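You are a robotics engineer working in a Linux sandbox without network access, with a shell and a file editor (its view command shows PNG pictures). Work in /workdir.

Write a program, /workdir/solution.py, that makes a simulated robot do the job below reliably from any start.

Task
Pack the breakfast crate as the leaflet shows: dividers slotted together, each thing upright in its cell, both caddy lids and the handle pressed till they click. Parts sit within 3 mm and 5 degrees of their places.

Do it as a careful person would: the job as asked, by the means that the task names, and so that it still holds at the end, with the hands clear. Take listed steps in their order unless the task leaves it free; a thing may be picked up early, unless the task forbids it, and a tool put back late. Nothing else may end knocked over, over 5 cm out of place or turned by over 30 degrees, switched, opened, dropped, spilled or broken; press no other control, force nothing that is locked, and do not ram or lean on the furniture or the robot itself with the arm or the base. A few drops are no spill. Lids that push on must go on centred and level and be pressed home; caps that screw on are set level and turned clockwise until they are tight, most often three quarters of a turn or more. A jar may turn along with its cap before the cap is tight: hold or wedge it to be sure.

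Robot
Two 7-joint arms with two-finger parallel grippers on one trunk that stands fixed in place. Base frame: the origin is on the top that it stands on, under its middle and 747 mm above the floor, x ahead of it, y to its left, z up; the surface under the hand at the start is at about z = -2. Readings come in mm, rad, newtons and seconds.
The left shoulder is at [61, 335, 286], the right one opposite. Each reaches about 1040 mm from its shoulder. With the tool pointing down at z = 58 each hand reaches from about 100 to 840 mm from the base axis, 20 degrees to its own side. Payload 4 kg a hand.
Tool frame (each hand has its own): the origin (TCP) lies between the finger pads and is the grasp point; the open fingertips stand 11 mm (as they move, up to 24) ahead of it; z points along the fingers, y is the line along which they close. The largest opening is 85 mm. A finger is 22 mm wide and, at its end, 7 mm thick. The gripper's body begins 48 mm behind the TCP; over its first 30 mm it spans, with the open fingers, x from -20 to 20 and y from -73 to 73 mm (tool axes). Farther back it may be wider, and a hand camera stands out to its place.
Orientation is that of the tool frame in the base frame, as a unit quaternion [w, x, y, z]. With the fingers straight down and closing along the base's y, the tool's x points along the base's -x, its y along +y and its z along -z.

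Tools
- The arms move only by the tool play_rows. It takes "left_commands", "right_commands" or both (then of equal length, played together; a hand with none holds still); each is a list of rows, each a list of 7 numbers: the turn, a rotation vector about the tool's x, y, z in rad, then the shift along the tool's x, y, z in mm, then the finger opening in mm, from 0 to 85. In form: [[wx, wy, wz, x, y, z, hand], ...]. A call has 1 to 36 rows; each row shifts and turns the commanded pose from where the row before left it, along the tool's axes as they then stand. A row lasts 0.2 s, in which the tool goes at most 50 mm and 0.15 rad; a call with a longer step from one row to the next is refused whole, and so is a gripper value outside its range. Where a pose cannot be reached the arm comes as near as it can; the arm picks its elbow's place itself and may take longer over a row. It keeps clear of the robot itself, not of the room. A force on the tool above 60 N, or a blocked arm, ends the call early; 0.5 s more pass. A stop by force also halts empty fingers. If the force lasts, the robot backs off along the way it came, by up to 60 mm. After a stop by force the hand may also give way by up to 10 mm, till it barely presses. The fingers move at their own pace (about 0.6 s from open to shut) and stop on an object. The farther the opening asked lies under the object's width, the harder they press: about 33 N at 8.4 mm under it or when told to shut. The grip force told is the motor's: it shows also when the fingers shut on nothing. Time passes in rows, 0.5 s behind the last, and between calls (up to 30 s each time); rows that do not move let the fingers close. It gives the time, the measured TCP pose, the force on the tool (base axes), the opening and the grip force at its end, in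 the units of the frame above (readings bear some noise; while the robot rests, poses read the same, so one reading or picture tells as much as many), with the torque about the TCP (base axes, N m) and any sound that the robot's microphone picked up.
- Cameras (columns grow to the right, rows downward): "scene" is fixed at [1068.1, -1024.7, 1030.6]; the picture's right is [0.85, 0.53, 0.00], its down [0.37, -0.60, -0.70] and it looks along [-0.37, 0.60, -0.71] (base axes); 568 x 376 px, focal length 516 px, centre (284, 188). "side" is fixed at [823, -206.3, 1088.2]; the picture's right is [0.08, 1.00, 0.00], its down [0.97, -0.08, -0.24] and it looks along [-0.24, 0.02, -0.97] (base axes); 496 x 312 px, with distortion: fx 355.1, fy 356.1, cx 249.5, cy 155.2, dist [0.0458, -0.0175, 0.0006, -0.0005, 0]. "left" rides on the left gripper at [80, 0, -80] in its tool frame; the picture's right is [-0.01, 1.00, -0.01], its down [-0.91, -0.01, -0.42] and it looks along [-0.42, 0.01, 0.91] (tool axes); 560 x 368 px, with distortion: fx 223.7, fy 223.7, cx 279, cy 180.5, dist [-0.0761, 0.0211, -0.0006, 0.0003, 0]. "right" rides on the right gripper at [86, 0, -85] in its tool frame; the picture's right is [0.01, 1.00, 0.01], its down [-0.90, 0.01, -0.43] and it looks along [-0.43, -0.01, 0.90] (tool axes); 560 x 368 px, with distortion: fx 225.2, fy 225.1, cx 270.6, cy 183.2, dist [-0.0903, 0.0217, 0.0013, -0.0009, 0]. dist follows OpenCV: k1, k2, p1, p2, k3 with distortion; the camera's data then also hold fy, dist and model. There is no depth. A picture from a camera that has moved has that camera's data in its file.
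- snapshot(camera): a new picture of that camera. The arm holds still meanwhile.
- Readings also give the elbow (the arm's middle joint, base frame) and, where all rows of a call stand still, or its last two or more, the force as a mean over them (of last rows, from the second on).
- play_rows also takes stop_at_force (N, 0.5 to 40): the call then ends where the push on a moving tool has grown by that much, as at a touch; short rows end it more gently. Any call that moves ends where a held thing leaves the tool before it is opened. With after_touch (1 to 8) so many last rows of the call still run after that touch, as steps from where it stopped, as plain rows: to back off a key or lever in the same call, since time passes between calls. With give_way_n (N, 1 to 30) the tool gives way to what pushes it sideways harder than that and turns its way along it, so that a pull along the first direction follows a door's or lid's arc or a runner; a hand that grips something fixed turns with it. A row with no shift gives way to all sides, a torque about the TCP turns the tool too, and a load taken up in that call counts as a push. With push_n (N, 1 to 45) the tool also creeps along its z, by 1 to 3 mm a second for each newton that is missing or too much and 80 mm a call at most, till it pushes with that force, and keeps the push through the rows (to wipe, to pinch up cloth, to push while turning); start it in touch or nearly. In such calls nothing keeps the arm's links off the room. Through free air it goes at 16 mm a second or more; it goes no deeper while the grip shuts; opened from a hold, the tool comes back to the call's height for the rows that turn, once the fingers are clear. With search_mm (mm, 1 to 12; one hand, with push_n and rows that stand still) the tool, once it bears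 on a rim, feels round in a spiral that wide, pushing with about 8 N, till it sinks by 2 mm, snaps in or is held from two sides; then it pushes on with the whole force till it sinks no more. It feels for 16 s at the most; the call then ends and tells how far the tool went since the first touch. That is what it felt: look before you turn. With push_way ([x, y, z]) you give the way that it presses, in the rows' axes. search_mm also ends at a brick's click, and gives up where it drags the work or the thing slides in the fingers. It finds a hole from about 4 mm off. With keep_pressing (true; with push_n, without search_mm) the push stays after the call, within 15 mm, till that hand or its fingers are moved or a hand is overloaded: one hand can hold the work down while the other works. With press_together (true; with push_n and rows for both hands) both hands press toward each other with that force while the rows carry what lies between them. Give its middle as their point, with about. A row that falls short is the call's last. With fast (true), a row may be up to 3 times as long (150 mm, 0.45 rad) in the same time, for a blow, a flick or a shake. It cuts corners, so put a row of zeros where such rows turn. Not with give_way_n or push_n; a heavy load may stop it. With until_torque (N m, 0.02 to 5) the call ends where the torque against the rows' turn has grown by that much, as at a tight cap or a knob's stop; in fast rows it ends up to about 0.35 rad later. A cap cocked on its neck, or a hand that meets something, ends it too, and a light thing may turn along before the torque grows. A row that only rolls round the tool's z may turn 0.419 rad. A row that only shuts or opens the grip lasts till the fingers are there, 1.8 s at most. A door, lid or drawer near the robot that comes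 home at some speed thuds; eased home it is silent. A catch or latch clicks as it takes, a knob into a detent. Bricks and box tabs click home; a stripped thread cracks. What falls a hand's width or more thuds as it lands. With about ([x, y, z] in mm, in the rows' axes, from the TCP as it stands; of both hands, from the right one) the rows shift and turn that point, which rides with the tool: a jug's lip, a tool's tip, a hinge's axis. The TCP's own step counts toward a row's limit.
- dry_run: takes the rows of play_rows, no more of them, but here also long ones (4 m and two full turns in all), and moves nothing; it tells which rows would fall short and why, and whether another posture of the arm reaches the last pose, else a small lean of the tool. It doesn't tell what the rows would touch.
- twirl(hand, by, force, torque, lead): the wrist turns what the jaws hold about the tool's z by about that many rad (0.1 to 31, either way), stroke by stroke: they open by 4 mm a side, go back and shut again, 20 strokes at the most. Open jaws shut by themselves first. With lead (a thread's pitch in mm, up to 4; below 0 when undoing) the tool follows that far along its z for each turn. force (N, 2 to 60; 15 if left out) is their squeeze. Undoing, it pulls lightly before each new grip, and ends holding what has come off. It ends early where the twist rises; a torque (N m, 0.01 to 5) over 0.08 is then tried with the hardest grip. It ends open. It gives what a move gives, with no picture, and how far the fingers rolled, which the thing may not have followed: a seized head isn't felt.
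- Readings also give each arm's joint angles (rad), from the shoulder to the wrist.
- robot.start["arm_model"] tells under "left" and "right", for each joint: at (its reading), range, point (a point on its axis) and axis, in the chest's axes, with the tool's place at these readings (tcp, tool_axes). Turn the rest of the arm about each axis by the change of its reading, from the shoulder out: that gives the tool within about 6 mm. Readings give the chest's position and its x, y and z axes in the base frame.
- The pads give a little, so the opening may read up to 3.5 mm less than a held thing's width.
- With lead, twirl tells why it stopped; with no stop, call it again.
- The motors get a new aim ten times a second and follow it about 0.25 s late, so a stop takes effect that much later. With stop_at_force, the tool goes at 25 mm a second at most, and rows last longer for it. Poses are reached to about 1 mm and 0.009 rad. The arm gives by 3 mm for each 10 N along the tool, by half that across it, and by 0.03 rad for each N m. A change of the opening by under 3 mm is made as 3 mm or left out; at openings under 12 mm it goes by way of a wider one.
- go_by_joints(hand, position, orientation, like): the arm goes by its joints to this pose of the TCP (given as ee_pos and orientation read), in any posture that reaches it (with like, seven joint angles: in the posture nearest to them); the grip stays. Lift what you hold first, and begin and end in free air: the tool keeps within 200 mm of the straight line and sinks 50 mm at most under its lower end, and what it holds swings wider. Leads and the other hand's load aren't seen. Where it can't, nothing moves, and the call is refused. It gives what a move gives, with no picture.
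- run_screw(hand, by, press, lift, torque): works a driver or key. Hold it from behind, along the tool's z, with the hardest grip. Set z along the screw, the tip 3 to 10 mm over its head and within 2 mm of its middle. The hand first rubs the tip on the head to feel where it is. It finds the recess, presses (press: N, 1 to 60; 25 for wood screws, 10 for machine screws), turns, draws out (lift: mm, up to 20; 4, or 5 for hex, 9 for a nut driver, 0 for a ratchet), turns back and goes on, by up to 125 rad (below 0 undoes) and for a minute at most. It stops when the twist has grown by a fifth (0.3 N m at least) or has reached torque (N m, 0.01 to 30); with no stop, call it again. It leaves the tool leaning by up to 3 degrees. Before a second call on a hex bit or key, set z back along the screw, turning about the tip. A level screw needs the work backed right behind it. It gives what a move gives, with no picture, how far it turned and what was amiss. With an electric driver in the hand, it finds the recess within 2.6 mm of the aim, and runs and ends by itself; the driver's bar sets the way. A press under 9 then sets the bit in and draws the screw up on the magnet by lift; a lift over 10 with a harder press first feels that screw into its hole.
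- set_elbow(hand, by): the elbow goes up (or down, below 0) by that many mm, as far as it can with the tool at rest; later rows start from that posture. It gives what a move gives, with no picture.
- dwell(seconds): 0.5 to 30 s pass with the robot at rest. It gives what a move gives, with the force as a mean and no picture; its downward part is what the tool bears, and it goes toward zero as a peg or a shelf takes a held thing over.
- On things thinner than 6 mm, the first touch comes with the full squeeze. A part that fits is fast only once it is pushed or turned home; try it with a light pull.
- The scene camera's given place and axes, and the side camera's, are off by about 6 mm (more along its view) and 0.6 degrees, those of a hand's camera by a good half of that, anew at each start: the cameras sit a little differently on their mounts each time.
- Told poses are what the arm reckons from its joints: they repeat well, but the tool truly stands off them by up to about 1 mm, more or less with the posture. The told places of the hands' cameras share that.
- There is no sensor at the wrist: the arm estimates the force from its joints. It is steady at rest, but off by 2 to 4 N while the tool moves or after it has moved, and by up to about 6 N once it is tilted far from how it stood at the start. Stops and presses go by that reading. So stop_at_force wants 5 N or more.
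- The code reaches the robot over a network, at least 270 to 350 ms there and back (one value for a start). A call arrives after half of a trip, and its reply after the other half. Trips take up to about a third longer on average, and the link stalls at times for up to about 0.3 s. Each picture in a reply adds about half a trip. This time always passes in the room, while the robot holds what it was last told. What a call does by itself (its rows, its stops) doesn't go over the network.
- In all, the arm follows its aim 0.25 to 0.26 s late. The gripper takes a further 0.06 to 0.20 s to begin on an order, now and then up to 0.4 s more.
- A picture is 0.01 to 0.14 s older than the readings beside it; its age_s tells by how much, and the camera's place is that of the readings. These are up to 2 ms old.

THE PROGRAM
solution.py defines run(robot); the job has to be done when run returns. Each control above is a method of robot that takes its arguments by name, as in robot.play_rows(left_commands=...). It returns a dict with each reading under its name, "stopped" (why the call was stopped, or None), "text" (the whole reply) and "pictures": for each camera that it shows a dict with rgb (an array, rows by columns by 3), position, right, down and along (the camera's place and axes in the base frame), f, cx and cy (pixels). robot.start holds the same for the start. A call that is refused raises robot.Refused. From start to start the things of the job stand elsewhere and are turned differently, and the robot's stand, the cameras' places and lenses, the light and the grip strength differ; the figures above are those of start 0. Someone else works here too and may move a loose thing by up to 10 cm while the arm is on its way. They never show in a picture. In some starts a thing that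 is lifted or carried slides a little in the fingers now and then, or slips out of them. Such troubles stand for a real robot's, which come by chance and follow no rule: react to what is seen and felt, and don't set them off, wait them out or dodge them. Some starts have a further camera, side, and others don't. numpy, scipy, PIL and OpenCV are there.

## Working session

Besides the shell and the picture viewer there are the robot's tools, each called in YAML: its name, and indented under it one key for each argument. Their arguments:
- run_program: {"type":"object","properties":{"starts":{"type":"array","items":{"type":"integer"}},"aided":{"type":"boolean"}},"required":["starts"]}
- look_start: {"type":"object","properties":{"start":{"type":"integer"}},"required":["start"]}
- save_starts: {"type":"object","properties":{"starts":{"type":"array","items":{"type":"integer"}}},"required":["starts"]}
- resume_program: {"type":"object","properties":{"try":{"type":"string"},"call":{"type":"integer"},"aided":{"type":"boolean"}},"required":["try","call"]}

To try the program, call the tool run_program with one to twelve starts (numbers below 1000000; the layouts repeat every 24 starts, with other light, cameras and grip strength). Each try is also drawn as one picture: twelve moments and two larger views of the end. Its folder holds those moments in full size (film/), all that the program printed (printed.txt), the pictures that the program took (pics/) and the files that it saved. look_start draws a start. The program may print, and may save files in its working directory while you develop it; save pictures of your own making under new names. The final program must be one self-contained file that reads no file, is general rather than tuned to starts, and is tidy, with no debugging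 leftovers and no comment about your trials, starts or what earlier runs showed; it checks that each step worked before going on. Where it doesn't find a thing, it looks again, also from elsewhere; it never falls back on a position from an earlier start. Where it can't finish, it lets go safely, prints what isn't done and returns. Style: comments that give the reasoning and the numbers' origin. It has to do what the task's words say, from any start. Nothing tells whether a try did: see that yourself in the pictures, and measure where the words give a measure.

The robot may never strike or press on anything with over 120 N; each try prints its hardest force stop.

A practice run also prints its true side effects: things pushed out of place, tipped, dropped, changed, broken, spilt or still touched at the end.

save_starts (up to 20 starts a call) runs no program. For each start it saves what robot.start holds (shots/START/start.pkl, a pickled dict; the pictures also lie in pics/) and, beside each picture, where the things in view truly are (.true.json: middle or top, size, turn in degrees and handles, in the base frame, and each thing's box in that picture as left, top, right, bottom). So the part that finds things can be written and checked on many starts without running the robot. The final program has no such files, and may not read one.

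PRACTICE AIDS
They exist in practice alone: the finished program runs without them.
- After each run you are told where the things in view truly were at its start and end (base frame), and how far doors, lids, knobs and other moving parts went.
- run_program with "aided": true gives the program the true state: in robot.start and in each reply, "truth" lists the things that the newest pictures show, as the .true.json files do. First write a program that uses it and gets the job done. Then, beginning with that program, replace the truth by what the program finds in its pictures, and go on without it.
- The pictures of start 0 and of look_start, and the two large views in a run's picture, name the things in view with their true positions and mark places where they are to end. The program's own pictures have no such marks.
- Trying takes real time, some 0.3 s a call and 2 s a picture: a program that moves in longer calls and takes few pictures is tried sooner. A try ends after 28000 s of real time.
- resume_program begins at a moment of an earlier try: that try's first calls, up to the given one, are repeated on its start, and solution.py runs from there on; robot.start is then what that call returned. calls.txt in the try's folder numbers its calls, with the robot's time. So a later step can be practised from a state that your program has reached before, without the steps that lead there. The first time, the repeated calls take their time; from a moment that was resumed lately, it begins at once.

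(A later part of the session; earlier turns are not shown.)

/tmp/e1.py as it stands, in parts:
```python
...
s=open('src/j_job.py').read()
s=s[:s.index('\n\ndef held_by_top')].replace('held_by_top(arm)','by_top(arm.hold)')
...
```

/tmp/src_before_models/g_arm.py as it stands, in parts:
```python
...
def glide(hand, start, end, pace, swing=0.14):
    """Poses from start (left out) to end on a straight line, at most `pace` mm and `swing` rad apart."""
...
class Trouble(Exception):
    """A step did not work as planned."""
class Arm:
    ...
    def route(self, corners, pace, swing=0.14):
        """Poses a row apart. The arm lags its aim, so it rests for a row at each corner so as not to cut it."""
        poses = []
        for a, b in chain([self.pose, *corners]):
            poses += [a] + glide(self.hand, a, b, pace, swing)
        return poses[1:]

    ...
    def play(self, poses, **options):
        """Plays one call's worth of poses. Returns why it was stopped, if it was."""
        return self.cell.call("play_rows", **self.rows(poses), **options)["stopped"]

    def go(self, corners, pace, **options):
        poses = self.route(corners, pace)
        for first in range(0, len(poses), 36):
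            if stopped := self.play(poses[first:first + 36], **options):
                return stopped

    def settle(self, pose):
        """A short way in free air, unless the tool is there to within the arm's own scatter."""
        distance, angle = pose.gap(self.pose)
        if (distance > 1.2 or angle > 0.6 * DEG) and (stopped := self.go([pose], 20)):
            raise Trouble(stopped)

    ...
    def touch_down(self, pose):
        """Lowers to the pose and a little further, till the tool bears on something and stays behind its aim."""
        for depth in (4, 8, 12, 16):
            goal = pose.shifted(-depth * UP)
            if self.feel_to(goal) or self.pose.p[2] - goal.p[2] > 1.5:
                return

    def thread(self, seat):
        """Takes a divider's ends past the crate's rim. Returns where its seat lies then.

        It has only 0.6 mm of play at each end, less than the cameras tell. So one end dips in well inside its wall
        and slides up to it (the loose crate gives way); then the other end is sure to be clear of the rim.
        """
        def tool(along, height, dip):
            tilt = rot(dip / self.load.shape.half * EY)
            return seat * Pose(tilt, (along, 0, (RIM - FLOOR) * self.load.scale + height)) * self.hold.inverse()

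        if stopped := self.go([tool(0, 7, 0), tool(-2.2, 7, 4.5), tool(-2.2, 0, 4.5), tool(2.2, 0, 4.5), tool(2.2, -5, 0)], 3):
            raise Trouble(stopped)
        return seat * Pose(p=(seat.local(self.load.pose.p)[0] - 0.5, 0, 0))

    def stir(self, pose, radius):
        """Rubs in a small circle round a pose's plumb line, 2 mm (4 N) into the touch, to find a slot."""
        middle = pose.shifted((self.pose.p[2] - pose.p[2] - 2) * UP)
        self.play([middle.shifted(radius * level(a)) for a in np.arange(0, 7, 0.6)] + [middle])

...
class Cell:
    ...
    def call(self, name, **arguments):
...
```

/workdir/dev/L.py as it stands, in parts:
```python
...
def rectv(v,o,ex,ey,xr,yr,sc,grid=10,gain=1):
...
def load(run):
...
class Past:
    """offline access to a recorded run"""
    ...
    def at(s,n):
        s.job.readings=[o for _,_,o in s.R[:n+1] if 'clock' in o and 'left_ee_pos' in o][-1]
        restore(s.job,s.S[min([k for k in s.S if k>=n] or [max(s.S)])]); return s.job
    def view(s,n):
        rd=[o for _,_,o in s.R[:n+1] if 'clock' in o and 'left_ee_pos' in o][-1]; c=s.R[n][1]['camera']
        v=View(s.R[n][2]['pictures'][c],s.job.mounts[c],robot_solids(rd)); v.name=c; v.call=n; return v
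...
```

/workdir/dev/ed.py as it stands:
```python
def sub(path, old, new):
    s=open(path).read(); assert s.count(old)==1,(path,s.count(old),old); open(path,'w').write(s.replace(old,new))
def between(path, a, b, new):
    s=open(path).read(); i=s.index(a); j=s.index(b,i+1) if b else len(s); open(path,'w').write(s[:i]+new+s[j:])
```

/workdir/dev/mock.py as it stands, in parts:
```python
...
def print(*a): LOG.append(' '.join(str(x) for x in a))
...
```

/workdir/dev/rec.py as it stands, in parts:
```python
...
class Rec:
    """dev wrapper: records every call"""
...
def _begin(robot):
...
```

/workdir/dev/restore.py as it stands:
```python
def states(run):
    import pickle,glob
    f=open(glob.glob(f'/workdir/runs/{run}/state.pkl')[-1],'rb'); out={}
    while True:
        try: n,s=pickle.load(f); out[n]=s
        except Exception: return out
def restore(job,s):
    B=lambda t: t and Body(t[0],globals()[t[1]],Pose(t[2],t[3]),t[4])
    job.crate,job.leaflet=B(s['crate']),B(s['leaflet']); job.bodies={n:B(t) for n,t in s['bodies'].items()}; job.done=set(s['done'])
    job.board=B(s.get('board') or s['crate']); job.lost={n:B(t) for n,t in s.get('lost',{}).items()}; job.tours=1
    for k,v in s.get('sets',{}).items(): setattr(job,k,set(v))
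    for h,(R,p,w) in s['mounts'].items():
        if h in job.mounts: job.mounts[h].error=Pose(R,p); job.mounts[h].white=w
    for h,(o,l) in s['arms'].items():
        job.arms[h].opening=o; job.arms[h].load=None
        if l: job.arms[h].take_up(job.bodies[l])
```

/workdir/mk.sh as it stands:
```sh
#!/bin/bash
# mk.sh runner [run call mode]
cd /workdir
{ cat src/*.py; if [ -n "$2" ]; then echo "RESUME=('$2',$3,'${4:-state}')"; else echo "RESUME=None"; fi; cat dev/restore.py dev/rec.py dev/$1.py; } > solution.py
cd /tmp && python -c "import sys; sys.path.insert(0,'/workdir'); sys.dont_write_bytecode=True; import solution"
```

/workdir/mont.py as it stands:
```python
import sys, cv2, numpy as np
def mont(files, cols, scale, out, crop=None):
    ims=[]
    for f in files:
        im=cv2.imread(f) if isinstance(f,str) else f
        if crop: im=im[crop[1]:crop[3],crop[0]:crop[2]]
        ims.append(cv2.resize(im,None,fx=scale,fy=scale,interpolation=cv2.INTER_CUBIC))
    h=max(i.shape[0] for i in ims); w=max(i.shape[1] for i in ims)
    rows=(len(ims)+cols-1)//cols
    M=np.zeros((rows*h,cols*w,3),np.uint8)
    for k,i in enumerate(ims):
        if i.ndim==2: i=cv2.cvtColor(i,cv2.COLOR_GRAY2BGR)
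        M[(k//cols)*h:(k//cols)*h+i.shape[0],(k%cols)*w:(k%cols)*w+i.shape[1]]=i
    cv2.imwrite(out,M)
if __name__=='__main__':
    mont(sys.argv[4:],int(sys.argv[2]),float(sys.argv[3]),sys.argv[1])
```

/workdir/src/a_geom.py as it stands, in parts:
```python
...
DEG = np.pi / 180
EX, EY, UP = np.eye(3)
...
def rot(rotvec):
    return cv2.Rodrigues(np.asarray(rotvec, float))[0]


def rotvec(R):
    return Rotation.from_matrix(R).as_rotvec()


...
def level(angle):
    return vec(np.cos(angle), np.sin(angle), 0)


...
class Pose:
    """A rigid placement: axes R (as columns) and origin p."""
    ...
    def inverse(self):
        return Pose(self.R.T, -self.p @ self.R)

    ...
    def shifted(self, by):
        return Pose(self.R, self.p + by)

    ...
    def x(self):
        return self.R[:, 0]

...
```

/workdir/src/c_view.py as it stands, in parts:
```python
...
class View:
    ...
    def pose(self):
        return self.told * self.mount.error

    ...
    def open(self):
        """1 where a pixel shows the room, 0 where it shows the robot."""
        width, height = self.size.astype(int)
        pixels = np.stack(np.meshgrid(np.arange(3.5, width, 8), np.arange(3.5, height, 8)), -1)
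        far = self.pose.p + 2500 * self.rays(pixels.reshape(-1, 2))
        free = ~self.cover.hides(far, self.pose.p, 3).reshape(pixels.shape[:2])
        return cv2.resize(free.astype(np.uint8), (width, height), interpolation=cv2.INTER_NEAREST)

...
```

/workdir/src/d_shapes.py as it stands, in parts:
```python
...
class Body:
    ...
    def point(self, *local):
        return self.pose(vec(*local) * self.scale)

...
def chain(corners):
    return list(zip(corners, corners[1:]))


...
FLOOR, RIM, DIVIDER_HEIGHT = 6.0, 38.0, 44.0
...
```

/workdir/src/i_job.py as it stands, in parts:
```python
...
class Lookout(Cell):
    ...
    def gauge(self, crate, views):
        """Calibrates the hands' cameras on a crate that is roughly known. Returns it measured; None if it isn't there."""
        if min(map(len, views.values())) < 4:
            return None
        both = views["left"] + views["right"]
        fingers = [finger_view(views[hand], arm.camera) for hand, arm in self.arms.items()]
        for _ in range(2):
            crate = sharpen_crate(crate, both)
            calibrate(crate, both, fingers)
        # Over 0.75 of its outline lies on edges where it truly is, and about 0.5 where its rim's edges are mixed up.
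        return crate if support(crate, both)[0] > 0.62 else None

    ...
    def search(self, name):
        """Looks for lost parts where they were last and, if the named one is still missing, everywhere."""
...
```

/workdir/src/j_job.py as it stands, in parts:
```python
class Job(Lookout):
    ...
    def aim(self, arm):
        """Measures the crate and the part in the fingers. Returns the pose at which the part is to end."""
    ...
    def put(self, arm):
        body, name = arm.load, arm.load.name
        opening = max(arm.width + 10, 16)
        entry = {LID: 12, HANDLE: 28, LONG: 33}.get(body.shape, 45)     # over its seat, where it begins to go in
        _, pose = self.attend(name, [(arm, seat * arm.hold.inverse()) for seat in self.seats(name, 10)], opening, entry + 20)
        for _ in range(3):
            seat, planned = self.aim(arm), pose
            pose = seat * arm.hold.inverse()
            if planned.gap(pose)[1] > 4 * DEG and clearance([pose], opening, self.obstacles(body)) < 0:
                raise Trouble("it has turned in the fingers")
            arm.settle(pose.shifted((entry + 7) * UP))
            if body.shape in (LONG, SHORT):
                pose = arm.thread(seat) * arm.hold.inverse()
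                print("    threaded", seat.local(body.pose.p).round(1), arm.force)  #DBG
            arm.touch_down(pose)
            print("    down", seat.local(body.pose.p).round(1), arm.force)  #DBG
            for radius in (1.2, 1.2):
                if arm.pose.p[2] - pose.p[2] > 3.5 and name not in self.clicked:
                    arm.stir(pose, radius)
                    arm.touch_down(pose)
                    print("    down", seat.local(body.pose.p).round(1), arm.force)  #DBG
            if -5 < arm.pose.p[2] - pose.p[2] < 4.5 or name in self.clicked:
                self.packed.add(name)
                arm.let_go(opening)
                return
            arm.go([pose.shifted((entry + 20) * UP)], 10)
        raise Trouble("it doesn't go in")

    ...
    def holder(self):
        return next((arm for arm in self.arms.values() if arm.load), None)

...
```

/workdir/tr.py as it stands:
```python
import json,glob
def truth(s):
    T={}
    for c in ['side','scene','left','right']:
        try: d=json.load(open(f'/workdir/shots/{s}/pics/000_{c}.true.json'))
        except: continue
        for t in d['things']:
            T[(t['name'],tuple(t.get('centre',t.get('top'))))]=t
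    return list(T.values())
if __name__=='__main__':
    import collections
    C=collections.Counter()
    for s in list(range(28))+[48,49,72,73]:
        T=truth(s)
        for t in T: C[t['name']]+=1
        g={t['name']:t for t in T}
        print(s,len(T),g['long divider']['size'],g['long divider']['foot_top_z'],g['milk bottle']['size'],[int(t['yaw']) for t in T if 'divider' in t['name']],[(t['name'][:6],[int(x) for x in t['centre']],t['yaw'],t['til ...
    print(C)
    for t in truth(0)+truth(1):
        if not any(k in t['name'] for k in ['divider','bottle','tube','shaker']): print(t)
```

View /workdir/v/a.png

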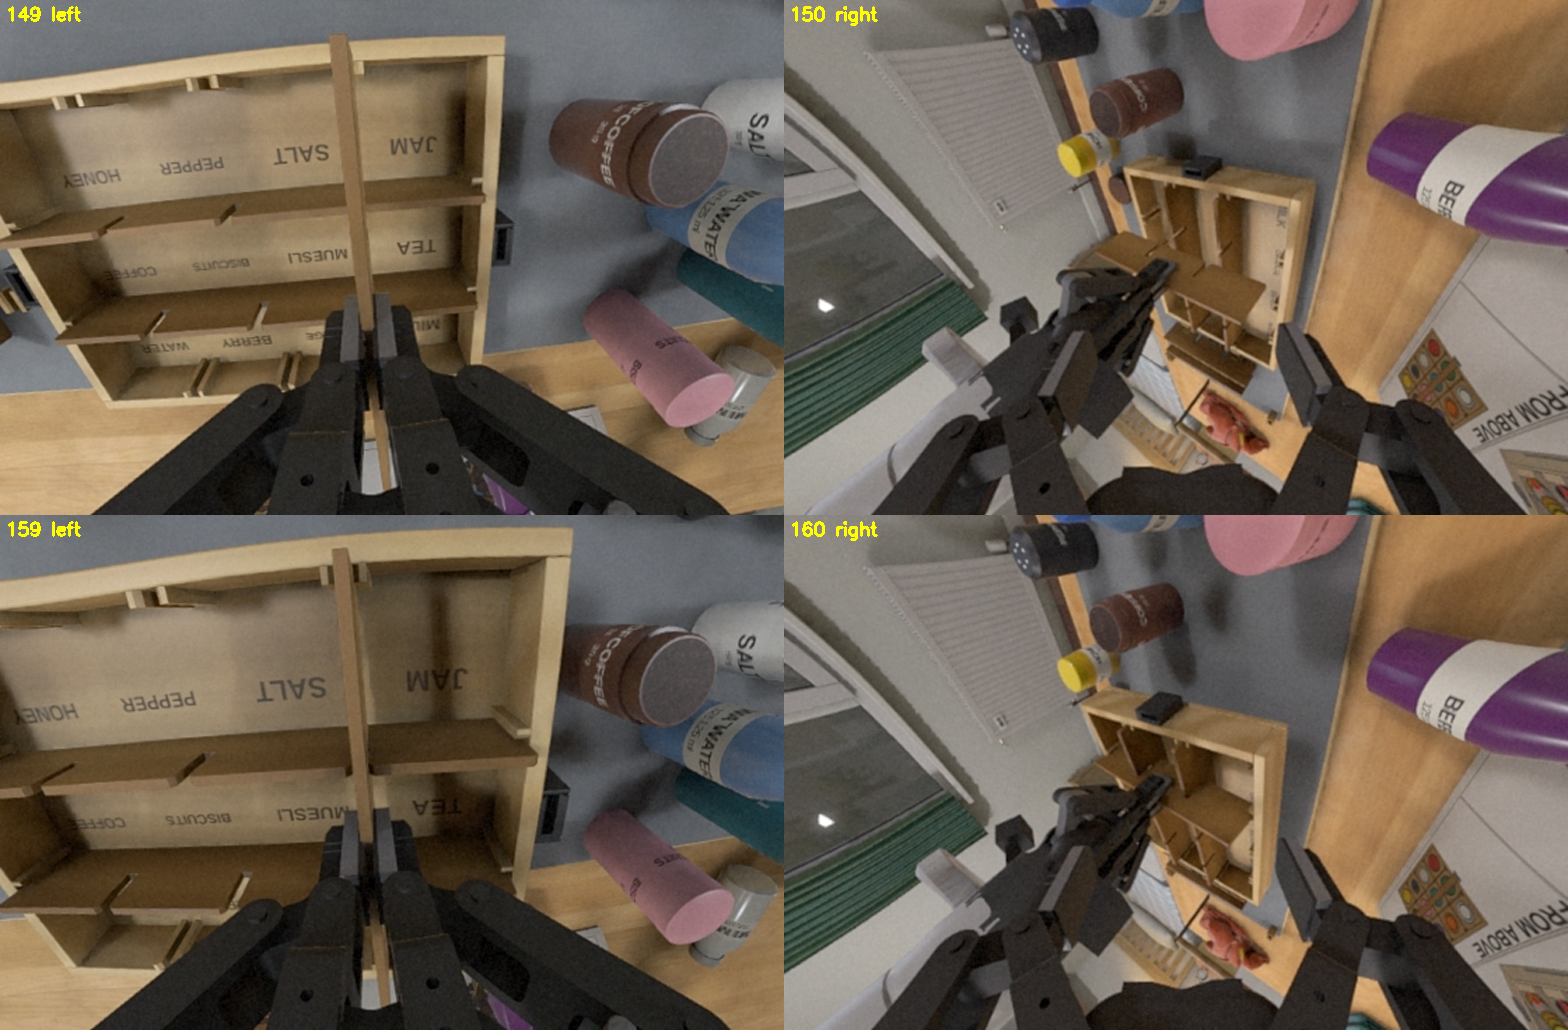

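```bash
cd /workdir/dev; cat > t69.py <<'E'
import glob,re,sys,numpy as np
rows=[]
for f in sorted(sum((glob.glob(f'/workdir/runs/{g}/log.txt') for g in sys.argv[1:]),[])):
    cur='';ev=None
    for l in open(f):
        m=re.match(r'\d+ ([a-z][a-z 123]+?) [\d.]+$',l.rstrip())
        if m: cur=m[1]; continue
        if 'divider' not in cur: continue
        V=lambda s:[float(x) for x in s.split()]
        if m:=re.search(r'load \[(.*?)\] (\S+)',l): tilt=float(m[2])
        if m:=re.search(r'(\d+) +threaded \[(.*?)\]',l): ev=[f.split('/')[-2],m[1],cur,tilt,V(m[2]),[]]; rows.append(ev)
        elif (m:=re.search(r' down \[(.*?)\]',l)) and ev: ev[-1].append(V(m[1])[2])
        elif 'anchor' in l and ev:
            ev.append(V(re.search(r'\[(.*?)\]',l)[1])[:2]); ev=None
print(len(rows))
for r in rows:
    if r[5] and r[5][0]>3.5: print(r)
t=np.array([r[3] for r in rows]); print('tilt',t.mean(),t.std(),np.percentile(abs(t),[50,80,90,95,99]))
bad=np.array([bool(r[5]) and r[5][0]>3.5 for r in rows])
for a,b in ((0,.5),(.5,1),(1,1.5),(1.5,2.5),(2.5,99)):
    k=(abs(t)>=a)&(abs(t)<b); print(a,b,k.sum(),bad[k].sum())
E
python t69.py '01[3-9]*' '025*'
```

```text
244
['014_start105', '76', 'long divider 1', 0.1, [1.6, -0.3, 28.4], [23.2, 24.2, 23.1], [0.5, 0.0]]
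['014_start108', '142', 'short divider 1', 0.7, [1.3, -0.6, 28.2], [21.1, 0.5], [0.4, 1.1]]
['014_start109', '139', 'short divider 1', -0.9, [1.1, -0.5, 29.0], [24.6, 22.8, 4.1], [1.6, 0.4]]
['014_start110', '132', 'short divider 1', 0.2, [2.6, -0.4, 29.3], [8.4, 7.7, -1.1], [-0.3, 0.3]]
['016_start106', '250', 'short divider 2', -1.8, [2.2, -0.1, 30.3], [22.6, 22.4, 13.9], [2.5, -0.5]]
['016_start109', '234', 'short divider 2', -0.9, [1.2, -0.1, 29.2], [23.7, 22.9, 4.4], [2.7, -0.2]]
['016_start96', '198', 'short divider 1', -1.2, [0.9, -0.8, 27.9], [22.6, -0.5], [3.1, 1.4]]
['016_start96', '239', 'short divider 3', -0.6, [3.1, -0.7, 30.9], [30.7, -1.2], [2.4, 0.0]]
['016_start99', '76', 'long divider 1', -3.2, [1.4, 0.6, 29.2], [24.4, 21.1, 21.0], [-0.0, -0.7]]
['017_start113', '74', 'long divider 1', -0.8, [2.5, 0.5, 27.0], [12.8, 12.2, 12.4], [-0.5, -1.8]]
['017_start113', '200', 'short divider 2', 0.3, [1.6, -0.5, 29.4], [26.4, 26.3, 26.6], [3.8, 0.3]]
['018_start123', '77', 'long divider 1', -0.1, [1.9, 1.0, 30.3], [24.6, 25.1, 24.8], [0.2, -0.2]]
['018_start125', '93', 'long divider 1', -0.1, [1.4, -0.1, 28.9], [27.8, 14.3, 14.2], [0.3, -1.5]]
['019_start127', '170', 'short divider 2', -1.6, [3.3, 0.2, 27.2], [24.7, 21.9, 22.2], [1.0, -0.1]]
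['019_start127', '180', 'short divider 2', 3.0, [1.8, 0.2, 27.7], [22.1, 22.1, 22.4], [1.1, -0.1]]
['019_start129', '92', 'long divider 1', 0.3, [1.2, 0.3, 28.0], [5.6, 5.6, 5.6], [-7.0, 6.7]]
['019_start132', '190', 'short divider 1', -0.4, [1.4, 0.1, 28.2], [19.8, -0.4], [1.4, -0.3]]
['019_start133', '140', 'short divider 1', 0.2, [0.3, -0.8, 29.1], [26.7, 23.9, 23.9], [2.3, -0.7]]
['025_start135', '116', 'long divider 2', -2.0, [1.1, -0.1, 29.2], [18.2, 18.1, 18.1], [0.1, 2.9]]
['025_start135', '152', 'short divider 1', -1.9, [2.9, 0.6, 30.9], [24.5, 13.5, 12.7], [6.0, -1.3]]
['025_start138', '191', 'short divider 3', 1.1, [1.9, -0.3, 26.7], [19.0, -1.6], [1.3, -0.1]]
['025_start144', '194', 'short divider 3', -1.1, [1.5, 0.6, 28.0], [21.3, 8.2, 7.6], [-0.1, -1.1]]
['025_start144', '204', 'short divider 3', 3.1, [1.7, -0.4, 29.1], [29.0, -2.6], [1.7, -1.3]]
tilt 0.0627049180327869 1.5548319907578472 [0.3   0.9   1.37  3.085 8.157]
0 0.5 153 8
0.5 1 45 5
1 1.5 22 3
1.5 2.5 10 4
2.5 99 14 3
```

```bash
cd /workdir/dev; cat > t70.py <<'E'
from L import *
P=Past('025_start135'); ims=[]
for n,m in ((149,150),(133,134),(113,114)):
    j=P.at(m); v=P.view(n); c=j.crate
    # back wall (x=-88.6+3), seen from the front
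    ims.append(rectv(v,c.point(-85,0,0),-c.pose.y*c.scale,-c.pose.z*c.scale,(-75,15),(-55,0),6,5,1.5))
    ims.append(rectv(v,c.point(32,0,0) if n!=113 else c.point(-28,0,0),-c.pose.y*c.scale,-c.pose.z*c.scale,(-75,15),(-55,0),6,5,1.5))
mont(ims,2,1,'/workdir/v/a.png')
E
OMP_NUM_THREADS=1 python t70.py
```

```text
(no output)
```

View /workdir/v/a.png

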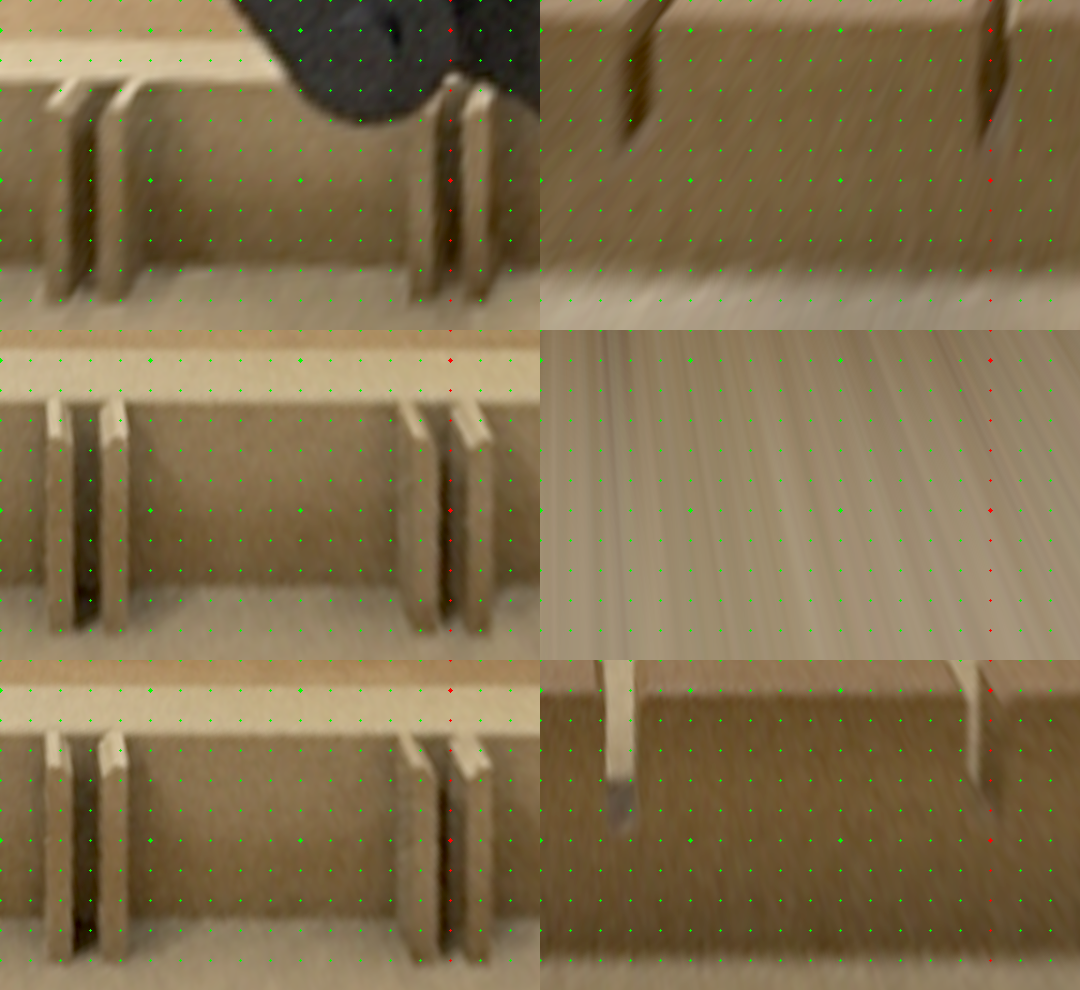

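```bash
cd /workdir; cat > dev/run4.py <<'E'
def run(robot):
    robot=Rec(robot)
    try:
        job=_begin(robot); arm=job.holder(); body=arm.load; job.task=body.name
        rng=np.random.default_rng(SEED); res={m:[] for m in MODES}; last=None
        for k in range(COUNT):
            e=rng.normal(size=4)*(0.6,0.6,0.3*DEG,0.5*DEG)
            for mode in MODES:
                old=body.pose.R
                seat=job.aim(arm)
                if last: res[last][-1].append(round((rotvec(body.pose.R@old.T)@seat.y)/DEG,1))
                if abs(arm.hold.x[2])>0.2: raise Trouble('tilted')
                seat=seat*Pose(rot((0,e[3],e[2])),(0,e[1],0))
                pose=seat*arm.hold.inverse()
                arm.settle(pose.shifted(40*UP))
                pose=arm.thread(seat)*Pose(p=(e[0],0,0))*arm.hold.inverse()
                h=arm.pose.p[2]-pose.p[2]
                if mode=='y':
                    arm.play([pose.shifted(z*UP+1.3*np.sin(i*np.pi/2)*seat.y) for i,z in enumerate(np.linspace(h,3,25))],stop_at_force=9)
                elif mode=='o':
                    arm.play([pose.shifted(z*UP+1.0*level(i*np.pi/2.5)) for i,z in enumerate(np.linspace(h,3,25))],stop_at_force=9)
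                elif mode=='y2':
                    arm.play([pose.shifted(z*UP+1.5*(-1)**i*seat.y) for i,z in enumerate(np.linspace(h,3,25))],stop_at_force=9)
                z1=arm.pose.p[2]-pose.p[2]
                arm.touch_down(pose)
                res[mode].append([round(z1),round(arm.pose.p[2]-pose.p[2])]); last=mode
                print('TRY',mode,e.round(3),res[mode][-1])
                arm.go([pose.shifted(53*UP)],10)
    except Exception: print(_tb.format_exc()); _print('error',_tb.format_exc()[-80:])
    for m in res: _print(m,str(res[m]).replace(' ',''))
SEED=1; COUNT=14; MODES=['-','y','o','y2']
E
./mk.sh run4 025_start135 150 state
```

```text
(no output)
```

resume_program:
  try: "runs/025_start135"
  call: 150

```text
start 135: the program ran to its end; ended at 439 s after 90 calls; force stops 0; side effects: bc short0 is still touched; picture: runs/026_start135/film.png
truly, at the start (base frame, mm): long divider middle [695.0, 288.0, 23.0], turned -34.0 degrees; long divider middle [715.0, 318.0, 23.0], turned -34.0 degrees; short divider middle [635.0, 200.0, 23.0], turned -34.0 degrees; short divider middle [655.0, 229.0, 23.0], turned -34.0 degrees; short divider middle [687.0, 266.0, 23.0], turned -32.0 degrees; milk bottle middle [92.0, -150.0, 13.0], turned -127.0 degrees; orange juice bottle middle [273.0, -226.0, 59.0], turned -19.0 degrees; berry juice bottle middle [253.0, 44.0, 40.0], turned -106.0 degrees; water bottle middle [351.0, -162.0, 59.0], turned -78.0 degrees; tea caddy middle [406.0, -317.0, 40.0], turned -93.0 degrees; muesli tube middle [282.0, -170.0, 47.0], turned 63.0 degrees; biscuit tube middle [292.0, -87.0, 47.0], turned 173.0 degrees; coffee caddy middle [433.0, -123.0, 40.0], turned -86.0 degrees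; jam jar middle [312.0, -289.0, 34.0], turned 142.0 degrees; salt shaker middle [385.0, -213.0, 37.0], turned 177.0 degrees; pepper shaker middle [477.0, -231.0, 37.0], turned 107.0 degrees
truly, at the end (base frame, mm): long divider middle [490.0, 86.0, 29.0], turned 55.0 degrees; long divider middle [540.0, 51.0, 29.0], turned 55.0 degrees; short divider middle [481.0, 16.0, 85.0], turned -37.0 degrees; short divider middle [655.0, 229.0, 23.0], turned -34.0 degrees; short divider middle [688.0, 266.0, 23.0], turned -32.0 degrees; milk bottle middle [92.0, -150.0, 13.0], turned -127.0 degrees; orange juice bottle middle [274.0, -226.0, 59.0], turned -19.0 degrees; berry juice bottle middle [253.0, 44.0, 40.0], turned -106.0 degrees; water bottle middle [352.0, -161.0, 59.0], turned -78.0 degrees; tea caddy middle [407.0, -317.0, 40.0], turned -93.0 degrees; muesli tube middle [283.0, -170.0, 47.0], turned 63.0 degrees; biscuit tube middle [293.0, -87.0, 47.0], turned 173.0 degrees; coffee caddy middle [433.0, -123.0, 40.0], turned -86.0 degrees; jam jar middle [312.0, -289.0, 34.0], turned 142.0 degrees; salt shaker middle [385.0, -213.0, 37.0], turned 177.0 degrees; pepper shaker middle [477.0, -230.0, 37.0], turned 107.0 degrees
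error                              ^^^^^^^^^^^^^^^^^^^^^^^
<run_path>.Trouble: tilted

- [[29,26,-2.0],[29,23,-4.8],[28,21,-3.7],[28,22,-4.3]]
y [[27,23,-3.2],[2,0,2.2],[4,-2,0.0]]
o [[3,0,2.3],[2,-1,-1.3],[3,-1,0.3]]
y2 [[23,23,-2.7],[4,-3,0.7],[3,-1,1.5]]
```

```bash
cd /workdir/dev; grep -v "^[0-9]* *#" ../runs/026_start135/log.txt | head -44 | cut -c1-130 | tr -s ' '
```

```text
152 anchor left [ 0.1 -0.2 0. ] [ 0.3 -0.4 0. ] [0.98 0.87]
152 load [0.2 0. 0.2] 0.0 [[0.82, 39.0], [0.66, 68.0]] 0.84
155 TRY - [ 0.207 0.493 0.002 -0.011] [29, 26]
158 anchor left [-0.6 0. 0. ] [-0.2 -0.3 0. ] [0.97 0.87]
158 load [-0.2 0. 1.1] 2.0 [[0.85, 42.0], [0.62, 68.0]] 0.83
162 TRY y [ 0.207 0.493 0.002 -0.011] [27, 23]
165 anchor left [0. 0.4 0. ] [0.4 0. 0. ] [0.97 0.87]
165 load [-0.6 0. -2.1] 3.2 [[0.82, 41.0], [0.65, 67.0]] 0.85
169 TRY o [ 0.207 0.493 0.002 -0.011] [3, 0]
172 anchor left [0.7 0.4 0. ] [1.2 0.1 0. ] [0.96 0.86]
172 load [ 0.4 -0. 2.4] -2.3 [[0.85, 41.0], [0.59, 68.0]] 0.9
176 TRY y2 [ 0.207 0.493 0.002 -0.011] [23, 23]
179 anchor left [ 0.2 -0.1 0. ] [ 0.4 -0.3 0. ] [0.96 0.87]
179 load [-0.5 -0. -0.2] 2.7 [[0.82, 41.0], [0.63, 68.0]] 0.83
182 TRY - [ 0.543 0.268 -0.003 0.005] [29, 23]
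185 anchor left [0.6 0.5 0. ] [1.1 0.3 0. ] [0.96 0.88]
185 load [ 1.4 -0. -1.6] 4.8 [[0.88, 39.0], [0.51, 65.0]] 0.99
189 TRY y [ 0.543 0.268 -0.003 0.005] [2, 0]
192 anchor left [-0.5 1. 0. ] [-0.2 0.8 0. ] [0.95 0.85]
192 load [0.3 0. 2.8] -2.2 [[0.76, 43.0], [0.44, 68.0]] 0.9
196 TRY o [ 0.543 0.268 -0.003 0.005] [2, -1]
199 anchor left [-0.3 0.6 0. ] [0.3 0.2 0. ] [0.97 0.86]
199 load [-1.5 0. -0.5] 1.3 [[0.89, 40.0], [0.52, 67.0]] 0.99
204 TRY y2 [ 0.543 0.268 -0.003 0.005] [4, -3]
207 anchor left [ 0.9 -0.4 0. ] [ 1.2 -0.4 0. ] [0.96 0.87]
207 load [0. 0. 1.6] -0.7 [[0.91, 42.0], [0.49, 68.0]] 0.98
210 TRY - [0.219 0.176 0. 0.005] [28, 21]
213 anchor left [0.2 0.3 0. ] [0.6 0.2 0. ] [0.97 0.88]
213 load [-2.6 0. -1.6] 3.7 [[0.78, 37.0], [0.56, 65.0]] 0.88
217 TRY y [0.219 0.176 0. 0.005] [4, -2]
220 anchor left [2. 1.4 0. ] [2.3 1.2 0. ] [0.95 0.88]
220 load [-0.3 -0. -0.8] -0.0 [[0.9, 38.0], [0.69, 65.0]] 0.83
224 TRY o [0.219 0.176 0. 0.005] [3, -1]
227 anchor left [1.6 0.9 0. ] [2. 0.7 0. ] [0.97 0.87]
227 load [-0. 0. 0.] -0.3 [[0.86, 38.0], [0.69, 66.0]] 0.83
231 TRY y2 [0.219 0.176 0. 0.005] [3, -1]
234 anchor left [2.1 1.5 0. ] [2.5 1.5 0. ] [0.96 0.87]
234 load [-0.1 -0. 2. ] -1.5 [[0.78, 36.0], [0.5, 67.0]] 0.86
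237 TRY - [-0.442 -0.098 -0.003 0.005] [28, 22]
240 anchor left [1.6 0. 0. ] [ 2.2 -0.3 0. ] [0.97 0.9 ]
240 load [-1.2 -0. -1.3] 4.3 [[0.93, 37.0], [0.61, 65.0]] 0.84
240 Traceback (most recent call last):
 File "solution.py", line 2503, in run
 if abs(arm.hold.x[2])>0.2: raise Trouble('tilted')
```

```bash
cd /workdir; cat > dev/run4.py <<'E'
def _thread(self,seat,r,step,a0,a1,pace):
    def tool(along, height, dip):
        tilt = rot(dip / self.load.shape.half * EY)
        return seat * Pose(tilt, (along, 0, (RIM - FLOOR) * self.load.scale + height)) * self.hold.inverse()
    self.go([tool(a0,7,4.5)],3)
    corners=[tool(a0,7,4.5),tool(a0,0,4.5),tool(a1,0,4.5),tool(a1,-5,0),tool(a1,-14,0),tool(a1,-29,0)]
    path=[p for (a,b),pc in zip(chain(corners),(pace,pace,pace/2,pace,1.5*pace)) for p in glide(self.hand,a,b,pc)]
    path=[p.shifted(r*level(i*step)) for i,p in enumerate(path)]
    for k in range(0,len(path),36):
        if self.play(path[k:k+36],stop_at_force=9): break
    return seat*Pose(p=(a1,0,0))
def run(robot):
    robot=Rec(robot)
    try:
        job=_begin(robot); arm=job.holder(); body=arm.load; job.task=body.name
        rng=np.random.default_rng(SEED); res={m:[] for m in MODES}; last=None
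        for k in range(COUNT):
            e=rng.normal(size=4)*(0.6,0.6,0.3*DEG,0.5*DEG)
            for mode in MODES:
                old=body.pose.R
                seat=job.aim(arm)
                if last: res[last][-1].append(round((rotvec(body.pose.R@old.T)@seat.y)/DEG,1))
                if abs(arm.hold.x[2])>0.35: raise Trouble('tilted')
                seat=seat*Pose(rot((0,e[3],e[2])),(e[0],e[1],0))
                pose=seat*arm.hold.inverse()
                arm.settle(pose.shifted(40*UP))
                if mode=='o':
                    pose=arm.thread(seat)*arm.hold.inverse()
                    h=arm.pose.p[2]-pose.p[2]
                    arm.play([pose.shifted(z*UP+1.0*level(i*np.pi/2.5)) for i,z in enumerate(np.linspace(h,3,25))],stop_at_force=9)
                else: pose=_thread(arm,seat,*mode)*arm.hold.inverse()
                z1=arm.pose.p[2]-pose.p[2]
                if z1<8: arm.touch_down(pose)
                res[mode].append([round(z1),round(arm.pose.p[2]-pose.p[2])]); last=mode
                print('TRY',mode,e.round(3),res[mode][-1])
                arm.play([pose.shifted(z*UP+1.0*level(i*np.pi/2.5)) for i,z in enumerate(np.linspace(z1,53,16))])
    except Exception: print(_tb.format_exc()); _print('error',_tb.format_exc()[-40:])
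    for m in res: _print(m,str(res[m]).replace(' ',''))
SEED=2; COUNT=10; MODES=['o',(1.0,1.26,-2,1.2,1.0),(1.4,1.57,-2,1.0,0.8)]
E
./mk.sh run4 025_start135 150 state
```

```text
(no output)
```

resume_program:
  try: "runs/025_start135"
  call: 150

```text
start 135: the program ran to its end; ended at 811 s after 218 calls; force stops 0; side effects: bc short0 is still touched; picture: runs/027_start135/film.png
truly, at the start (base frame, mm): long divider middle [695.0, 288.0, 23.0], turned -34.0 degrees; long divider middle [715.0, 318.0, 23.0], turned -34.0 degrees; short divider middle [635.0, 200.0, 23.0], turned -34.0 degrees; short divider middle [655.0, 229.0, 23.0], turned -34.0 degrees; short divider middle [687.0, 266.0, 23.0], turned -32.0 degrees; milk bottle middle [92.0, -150.0, 13.0], turned -127.0 degrees; orange juice bottle middle [273.0, -226.0, 59.0], turned -19.0 degrees; berry juice bottle middle [253.0, 44.0, 40.0], turned -106.0 degrees; water bottle middle [351.0, -162.0, 59.0], turned -78.0 degrees; tea caddy middle [406.0, -317.0, 40.0], turned -93.0 degrees; muesli tube middle [282.0, -170.0, 47.0], turned 63.0 degrees; biscuit tube middle [292.0, -87.0, 47.0], turned 173.0 degrees; coffee caddy middle [433.0, -123.0, 40.0], turned -86.0 degrees; jam jar middle [312.0, -289.0, 34.0], turned 142.0 degrees; salt shaker middle [385.0, -213.0, 37.0], turned 177.0 degrees; pepper shaker middle [477.0, -231.0, 37.0], turned 107.0 degrees
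truly, at the end (base frame, mm): long divider middle [496.0, 76.0, 29.0], turned 49.0 degrees; long divider middle [542.0, 36.0, 29.0], turned 50.0 degrees; short divider middle [481.0, 8.0, 84.0], turned -41.0 degrees; short divider middle [655.0, 229.0, 23.0], turned -34.0 degrees; short divider middle [688.0, 266.0, 23.0], turned -32.0 degrees; milk bottle middle [92.0, -150.0, 13.0], turned -127.0 degrees; orange juice bottle middle [274.0, -226.0, 59.0], turned -19.0 degrees; berry juice bottle middle [253.0, 44.0, 40.0], turned -106.0 degrees; water bottle middle [352.0, -162.0, 59.0], turned -78.0 degrees; tea caddy middle [407.0, -317.0, 40.0], turned -93.0 degrees; muesli tube middle [283.0, -170.0, 47.0], turned 63.0 degrees; biscuit tube middle [293.0, -87.0, 47.0], turned 173.0 degrees; coffee caddy middle [433.0, -123.0, 40.0], turned -86.0 degrees; jam jar middle [312.0, -289.0, 34.0], turned 142.0 degrees; salt shaker middle [386.0, -213.0, 37.0], turned 177.0 degrees; pepper shaker middle [477.0, -231.0, 37.0], turned 107.0 degrees
o [[3,-1,-0.1],[16,16,5.8],[3,0,5.5],[22,22,-3.1],[22,22,-4.1],[23,23,-3.3],[26,26,-0.2],[3,-2,0.7],[3,1,-0.8],[24,24,-4.0]]
(1.0, 1.26, -2, 1.2, 1.0) [[4,-2,0.1],[3,0,0.0],[7,7,-5.0],[20,20,-3.3],[4,-1,0.5],[4,-1,0.2],[24,24,-1.1],[3,-1,0.9],[4,0,1.5],[5,0,1.8]]
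(1.4, 1.57, -2, 1.0, 0.8) [[5,-2,-0.1],[5,0,0.3],[4,1,1.7],[4,0,1.2],[4,1,1.8],[4,1,1.6],[4,2,1.0],[4,0,0.5],[4,0,0.1],[27,27]]
```

```bash
cd /workdir; sed -i 's/^SEED=.*/SEED=2; COUNT=12; MODES=[(1.9,1.57,-2,0.5,0.8),(2.4,1.57,-2,0,0.8),(1.9,1.57,-2,0,0.55)]/' dev/run4.py; ./mk.sh run4 025_start135 150 state
```

```text
(no output)
```

resume_program:
  try: "runs/025_start135"
  call: 150

```text
start 135: the program ran to its end; ended at 1100 s after 301 calls; force stops 0; side effects: bc short0 is still touched; picture: runs/028_start135/film.png
truly, at the start (base frame, mm): long divider middle [695.0, 288.0, 23.0], turned -34.0 degrees; long divider middle [715.0, 318.0, 23.0], turned -34.0 degrees; short divider middle [635.0, 200.0, 23.0], turned -34.0 degrees; short divider middle [655.0, 229.0, 23.0], turned -34.0 degrees; short divider middle [687.0, 266.0, 23.0], turned -32.0 degrees; milk bottle middle [92.0, -150.0, 13.0], turned -127.0 degrees; orange juice bottle middle [273.0, -226.0, 59.0], turned -19.0 degrees; berry juice bottle middle [253.0, 44.0, 40.0], turned -106.0 degrees; water bottle middle [351.0, -162.0, 59.0], turned -78.0 degrees; tea caddy middle [406.0, -317.0, 40.0], turned -93.0 degrees; muesli tube middle [282.0, -170.0, 47.0], turned 63.0 degrees; biscuit tube middle [292.0, -87.0, 47.0], turned 173.0 degrees; coffee caddy middle [433.0, -123.0, 40.0], turned -86.0 degrees; jam jar middle [312.0, -289.0, 34.0], turned 142.0 degrees; salt shaker middle [385.0, -213.0, 37.0], turned 177.0 degrees; pepper shaker middle [477.0, -231.0, 37.0], turned 107.0 degrees
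truly, at the end (base frame, mm): long divider middle [490.0, 121.0, 29.0], turned 40.0 degrees; long divider middle [531.0, 73.0, 29.0], turned 40.0 degrees; short divider middle [465.0, 56.0, 83.0], turned -49.0 degrees; short divider middle [655.0, 229.0, 23.0], turned -34.0 degrees; short divider middle [688.0, 266.0, 23.0], turned -32.0 degrees; milk bottle middle [92.0, -150.0, 13.0], turned -127.0 degrees; orange juice bottle middle [274.0, -226.0, 59.0], turned -19.0 degrees; berry juice bottle middle [253.0, 44.0, 40.0], turned -106.0 degrees; water bottle middle [351.0, -162.0, 59.0], turned -78.0 degrees; tea caddy middle [407.0, -317.0, 40.0], turned -93.0 degrees; muesli tube middle [282.0, -170.0, 47.0], turned 63.0 degrees; biscuit tube middle [292.0, -87.0, 47.0], turned 173.0 degrees; coffee caddy middle [433.0, -123.0, 40.0], turned -86.0 degrees; jam jar middle [312.0, -289.0, 34.0], turned 142.0 degrees; salt shaker middle [385.0, -213.0, 37.0], turned 177.0 degrees; pepper shaker middle [477.0, -231.0, 37.0], turned 107.0 degrees
(1.9, 1.57, -2, 0.5, 0.8) [[3,2,-0.1],[4,-1,-0.1],[4,0,-1.7],[4,0,2.0],[5,0,0.6],[4,-1,-0.9],[4,-1,2.7],[4,-3,0.4],[4,-2,-0.6],[5,-1,1.7],[4,0,1.7],[4,-1,-0.8]]
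(2.4, 1.57, -2, 0, 0.8) [[5,1,1.3],[5,-1,1.5],[5,-2,0.3],[3,0,0.3],[3,0,2.0],[3,-2,-0.8],[4,1,1.7],[3,-2,-0.7],[4,-1,-0.6],[4,-1,0.9],[4,-1,0.3],[4,-2,-0.6]]
(1.9, 1.57, -2, 0, 0.55) [[4,2,1.2],[5,-2,1.0],[4,0,0.3],[4,-1,0.4],[4,-2,-0.9],[4,-1,-0.8],[5,-1,0.8],[5,-2,-0.5],[5,-1,1.6],[4,-1,1.2],[4,-2,0.1],[4,-2]]
```

```bash
cd /workdir; PYTHONPATH=dev python - <<'E'
from ed import *
sub('src/g_arm.py','''        """Plays one call's worth of poses. Returns why it was stopped, if it was."""
        return self.cell.call("play_rows", **self.rows(poses), **options)["stopped"]

    def go(self, corners, pace, **options):
        poses = self.route(corners, pace)
        for first in range(0, len(poses), 36):
            if stopped := self.play(poses[first:first + 36], **options):
                return stopped
''','''        """Plays poses, a row each and 36 to a call. Returns why it was stopped, if it was."""
        for first in range(0, len(poses), 36):
            if stopped := self.cell.call("play_rows", **self.rows(poses[first:first + 36]), **options)["stopped"]:
                return stopped

    def go(self, corners, pace, **options):
        return self.play(self.route(corners, pace), **options)

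    def wiggle(self, corners, pace, **options):
        """Goes in level circles of four rows. Their 2 mm exceed the parts' play and the arm's give together, so the
        loose crate is shaken into line; else a divider rubs at one end, cocks and jams like a drawer."""
        poses = self.route(corners, pace)
        return self.play([pose.shifted(2 * level(k * np.pi / 2)) for k, pose in enumerate(poses)] + poses[-1:], **options)
''')
between('src/g_arm.py','    def thread(self, seat):','    def stir(self','''    def thread(self, seat):
        """Takes a divider past the crate's rim and down its grooves, to 3 mm over its seat.

        It has only 0.6 mm of play at each end, less than the cameras tell. So one end dips in well inside its wall
        and works its way up to it; then the other end is sure to be clear of the rim.
        """
        def tool(along, height, dip):
            tilt = rot(dip / self.load.shape.half * EY)
            return seat * Pose(tilt, (along, 0, (RIM - FLOOR + height) * self.load.scale)) * self.hold.inverse()

        self.go([tool(-2, 7, 4.5)], 3)
        self.wiggle([tool(-2, 0, 4.5), tool(0, 0, 4.5), tool(0, -10, 0), tool(0, -29, 0)], 0.6, stop_at_force=12)

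''')
sub('src/j_job.py','''                pose = arm.thread(seat) * arm.hold.inverse()
''','''                arm.thread(seat)
''')
sub('src/j_job.py','''            for radius in (1.2, 1.2):
                if arm.pose.p[2] - pose.p[2] > 3.5 and name not in self.clicked:
                    arm.stir(pose, radius)
''','''            for _ in range(2):
                if arm.pose.p[2] - pose.p[2] > 3.5 and name not in self.clicked:
                    arm.stir(pose)
''')
sub('src/j_job.py','''            arm.go([pose.shifted((entry + 20) * UP)], 10)
''','''            arm.wiggle([pose.shifted((entry + 20) * UP)], 2)
''')
sub('src/g_arm.py','def stir(self, pose, radius):','def stir(self, pose):')
sub('src/g_arm.py','middle.shifted(radius * level(a))','middle.shifted(1.2 * level(a))')
E
cat dev/ed.py; grep -n "def stir" -B3 -A5 src/g_arm.py
cat > dev/run4.py <<'E'
def run(robot):
    robot=Rec(robot); res=[]
    try:
        job=_begin(robot); arm=job.holder(); body=arm.load; job.task=body.name
        rng=np.random.default_rng(3)
        for k in range(24):
            e=rng.normal(size=4)*(0.7,0.7,0.3*DEG,0.5*DEG)
            old=body.pose.R
            seat=job.aim(arm)
            if res: res[-1].append(round((rotvec(body.pose.R@old.T)@seat.y)/DEG,1))
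            seat=seat*Pose(rot((0,e[3],e[2])),(e[0],e[1],0))
            pose=seat*arm.hold.inverse()
            arm.settle(pose.shifted(40*UP))
            arm.thread(seat)
            z1=arm.pose.p[2]-pose.p[2]
            arm.touch_down(pose)
            res.append([round(z1),round(arm.pose.p[2]-pose.p[2])])
            print('TRY',e.round(3),res[-1])
            arm.wiggle([pose.shifted(53*UP)],2)
    except Exception: print(_tb.format_exc()); _print('error',_tb.format_exc()[-40:])
    _print(str(res).replace(' ',''))
E
./mk.sh run4 025_start135 114 state
```

```text
def sub(path, old, new):
    s=open(path).read(); assert s.count(old)==1,(path,s.count(old),old); open(path,'w').write(s.replace(old,new))
def between(path, a, b, new):
    s=open(path).read(); i=s.index(a); j=s.index(b,i+1) if b else len(s); open(path,'w').write(s[:i]+new+s[j:])
196-        self.go([tool(-2, 7, 4.5)], 3)
197-        self.wiggle([tool(-2, 0, 4.5), tool(0, 0, 4.5), tool(0, -10, 0), tool(0, -29, 0)], 0.6, stop_at_force=12)
198-
199:    def stir(self, pose):
200-        """Rubs in a small circle round a pose's plumb line, 2 mm (4 N) into the touch, to find a slot."""
201-        middle = pose.shifted((self.pose.p[2] - pose.p[2] - 2) * UP)
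202-        self.play([middle.shifted(1.2 * level(a)) for a in np.arange(0, 7, 0.6)] + [middle])
203-
204-    def rise(self, height, pace=15):
```

resume_program:
  try: "runs/025_start135"
  call: 114

```text
start 135: the program ran to its end; ended at 820 s after 196 calls; force stops 0; side effects: bc long1 is still touched; picture: runs/029_start135/film.png
truly, at the start (base frame, mm): long divider middle [695.0, 288.0, 23.0], turned -34.0 degrees; long divider middle [715.0, 318.0, 23.0], turned -34.0 degrees; short divider middle [635.0, 200.0, 23.0], turned -34.0 degrees; short divider middle [655.0, 229.0, 23.0], turned -34.0 degrees; short divider middle [687.0, 266.0, 23.0], turned -32.0 degrees; milk bottle middle [92.0, -150.0, 13.0], turned -127.0 degrees; orange juice bottle middle [273.0, -226.0, 59.0], turned -19.0 degrees; berry juice bottle middle [253.0, 44.0, 40.0], turned -106.0 degrees; water bottle middle [351.0, -162.0, 59.0], turned -78.0 degrees; tea caddy middle [406.0, -317.0, 40.0], turned -93.0 degrees; muesli tube middle [282.0, -170.0, 47.0], turned 63.0 degrees; biscuit tube middle [292.0, -87.0, 47.0], turned 173.0 degrees; coffee caddy middle [433.0, -123.0, 40.0], turned -86.0 degrees; jam jar middle [312.0, -289.0, 34.0], turned 142.0 degrees; salt shaker middle [385.0, -213.0, 37.0], turned 177.0 degrees; pepper shaker middle [477.0, -231.0, 37.0], turned 107.0 degrees
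truly, at the end (base frame, mm): long divider middle [489.0, 95.0, 29.0], turned 52.0 degrees; long divider middle [538.0, 57.0, 83.0], turned 52.0 degrees; short divider middle [635.0, 199.0, 23.0], turned -34.0 degrees; short divider middle [655.0, 229.0, 23.0], turned -34.0 degrees; short divider middle [688.0, 266.0, 23.0], turned -32.0 degrees; milk bottle middle [92.0, -150.0, 13.0], turned -127.0 degrees; orange juice bottle middle [273.0, -226.0, 59.0], turned -19.0 degrees; berry juice bottle middle [253.0, 44.0, 40.0], turned -106.0 degrees; water bottle middle [351.0, -162.0, 59.0], turned -78.0 degrees; tea caddy middle [407.0, -317.0, 40.0], turned -93.0 degrees; muesli tube middle [282.0, -170.0, 47.0], turned 63.0 degrees; biscuit tube middle [292.0, -87.0, 47.0], turned 173.0 degrees; coffee caddy middle [433.0, -123.0, 40.0], turned -86.0 degrees; jam jar middle [312.0, -289.0, 34.0], turned 142.0 degrees; salt shaker middle [385.0, -213.0, 37.0], turned 177.0 degrees; pepper shaker middle [477.0, -231.0, 37.0], turned 107.0 degrees
[[16,16,-7.1],[4,-1,0.8],[4,-1,1.2],[5,-1,1.0],[3,-1,1.2],[4,-1,1.0],[3,-1,0.5],[3,-1,0.8],[3,-1,0.1],[16,16,9.6],[16,16,9.4],[17,17,8.5],[17,17,9.6],[3,-1,1.2],[3,-1,0.9],[16,16,8.6],[22,21,4.3],[32,31,0.0],[32,32,0.1],[3,1,-0.3],[4,-1,-0.2],[4,1,0.3],[3,-1,0.0],[3,2]]
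```

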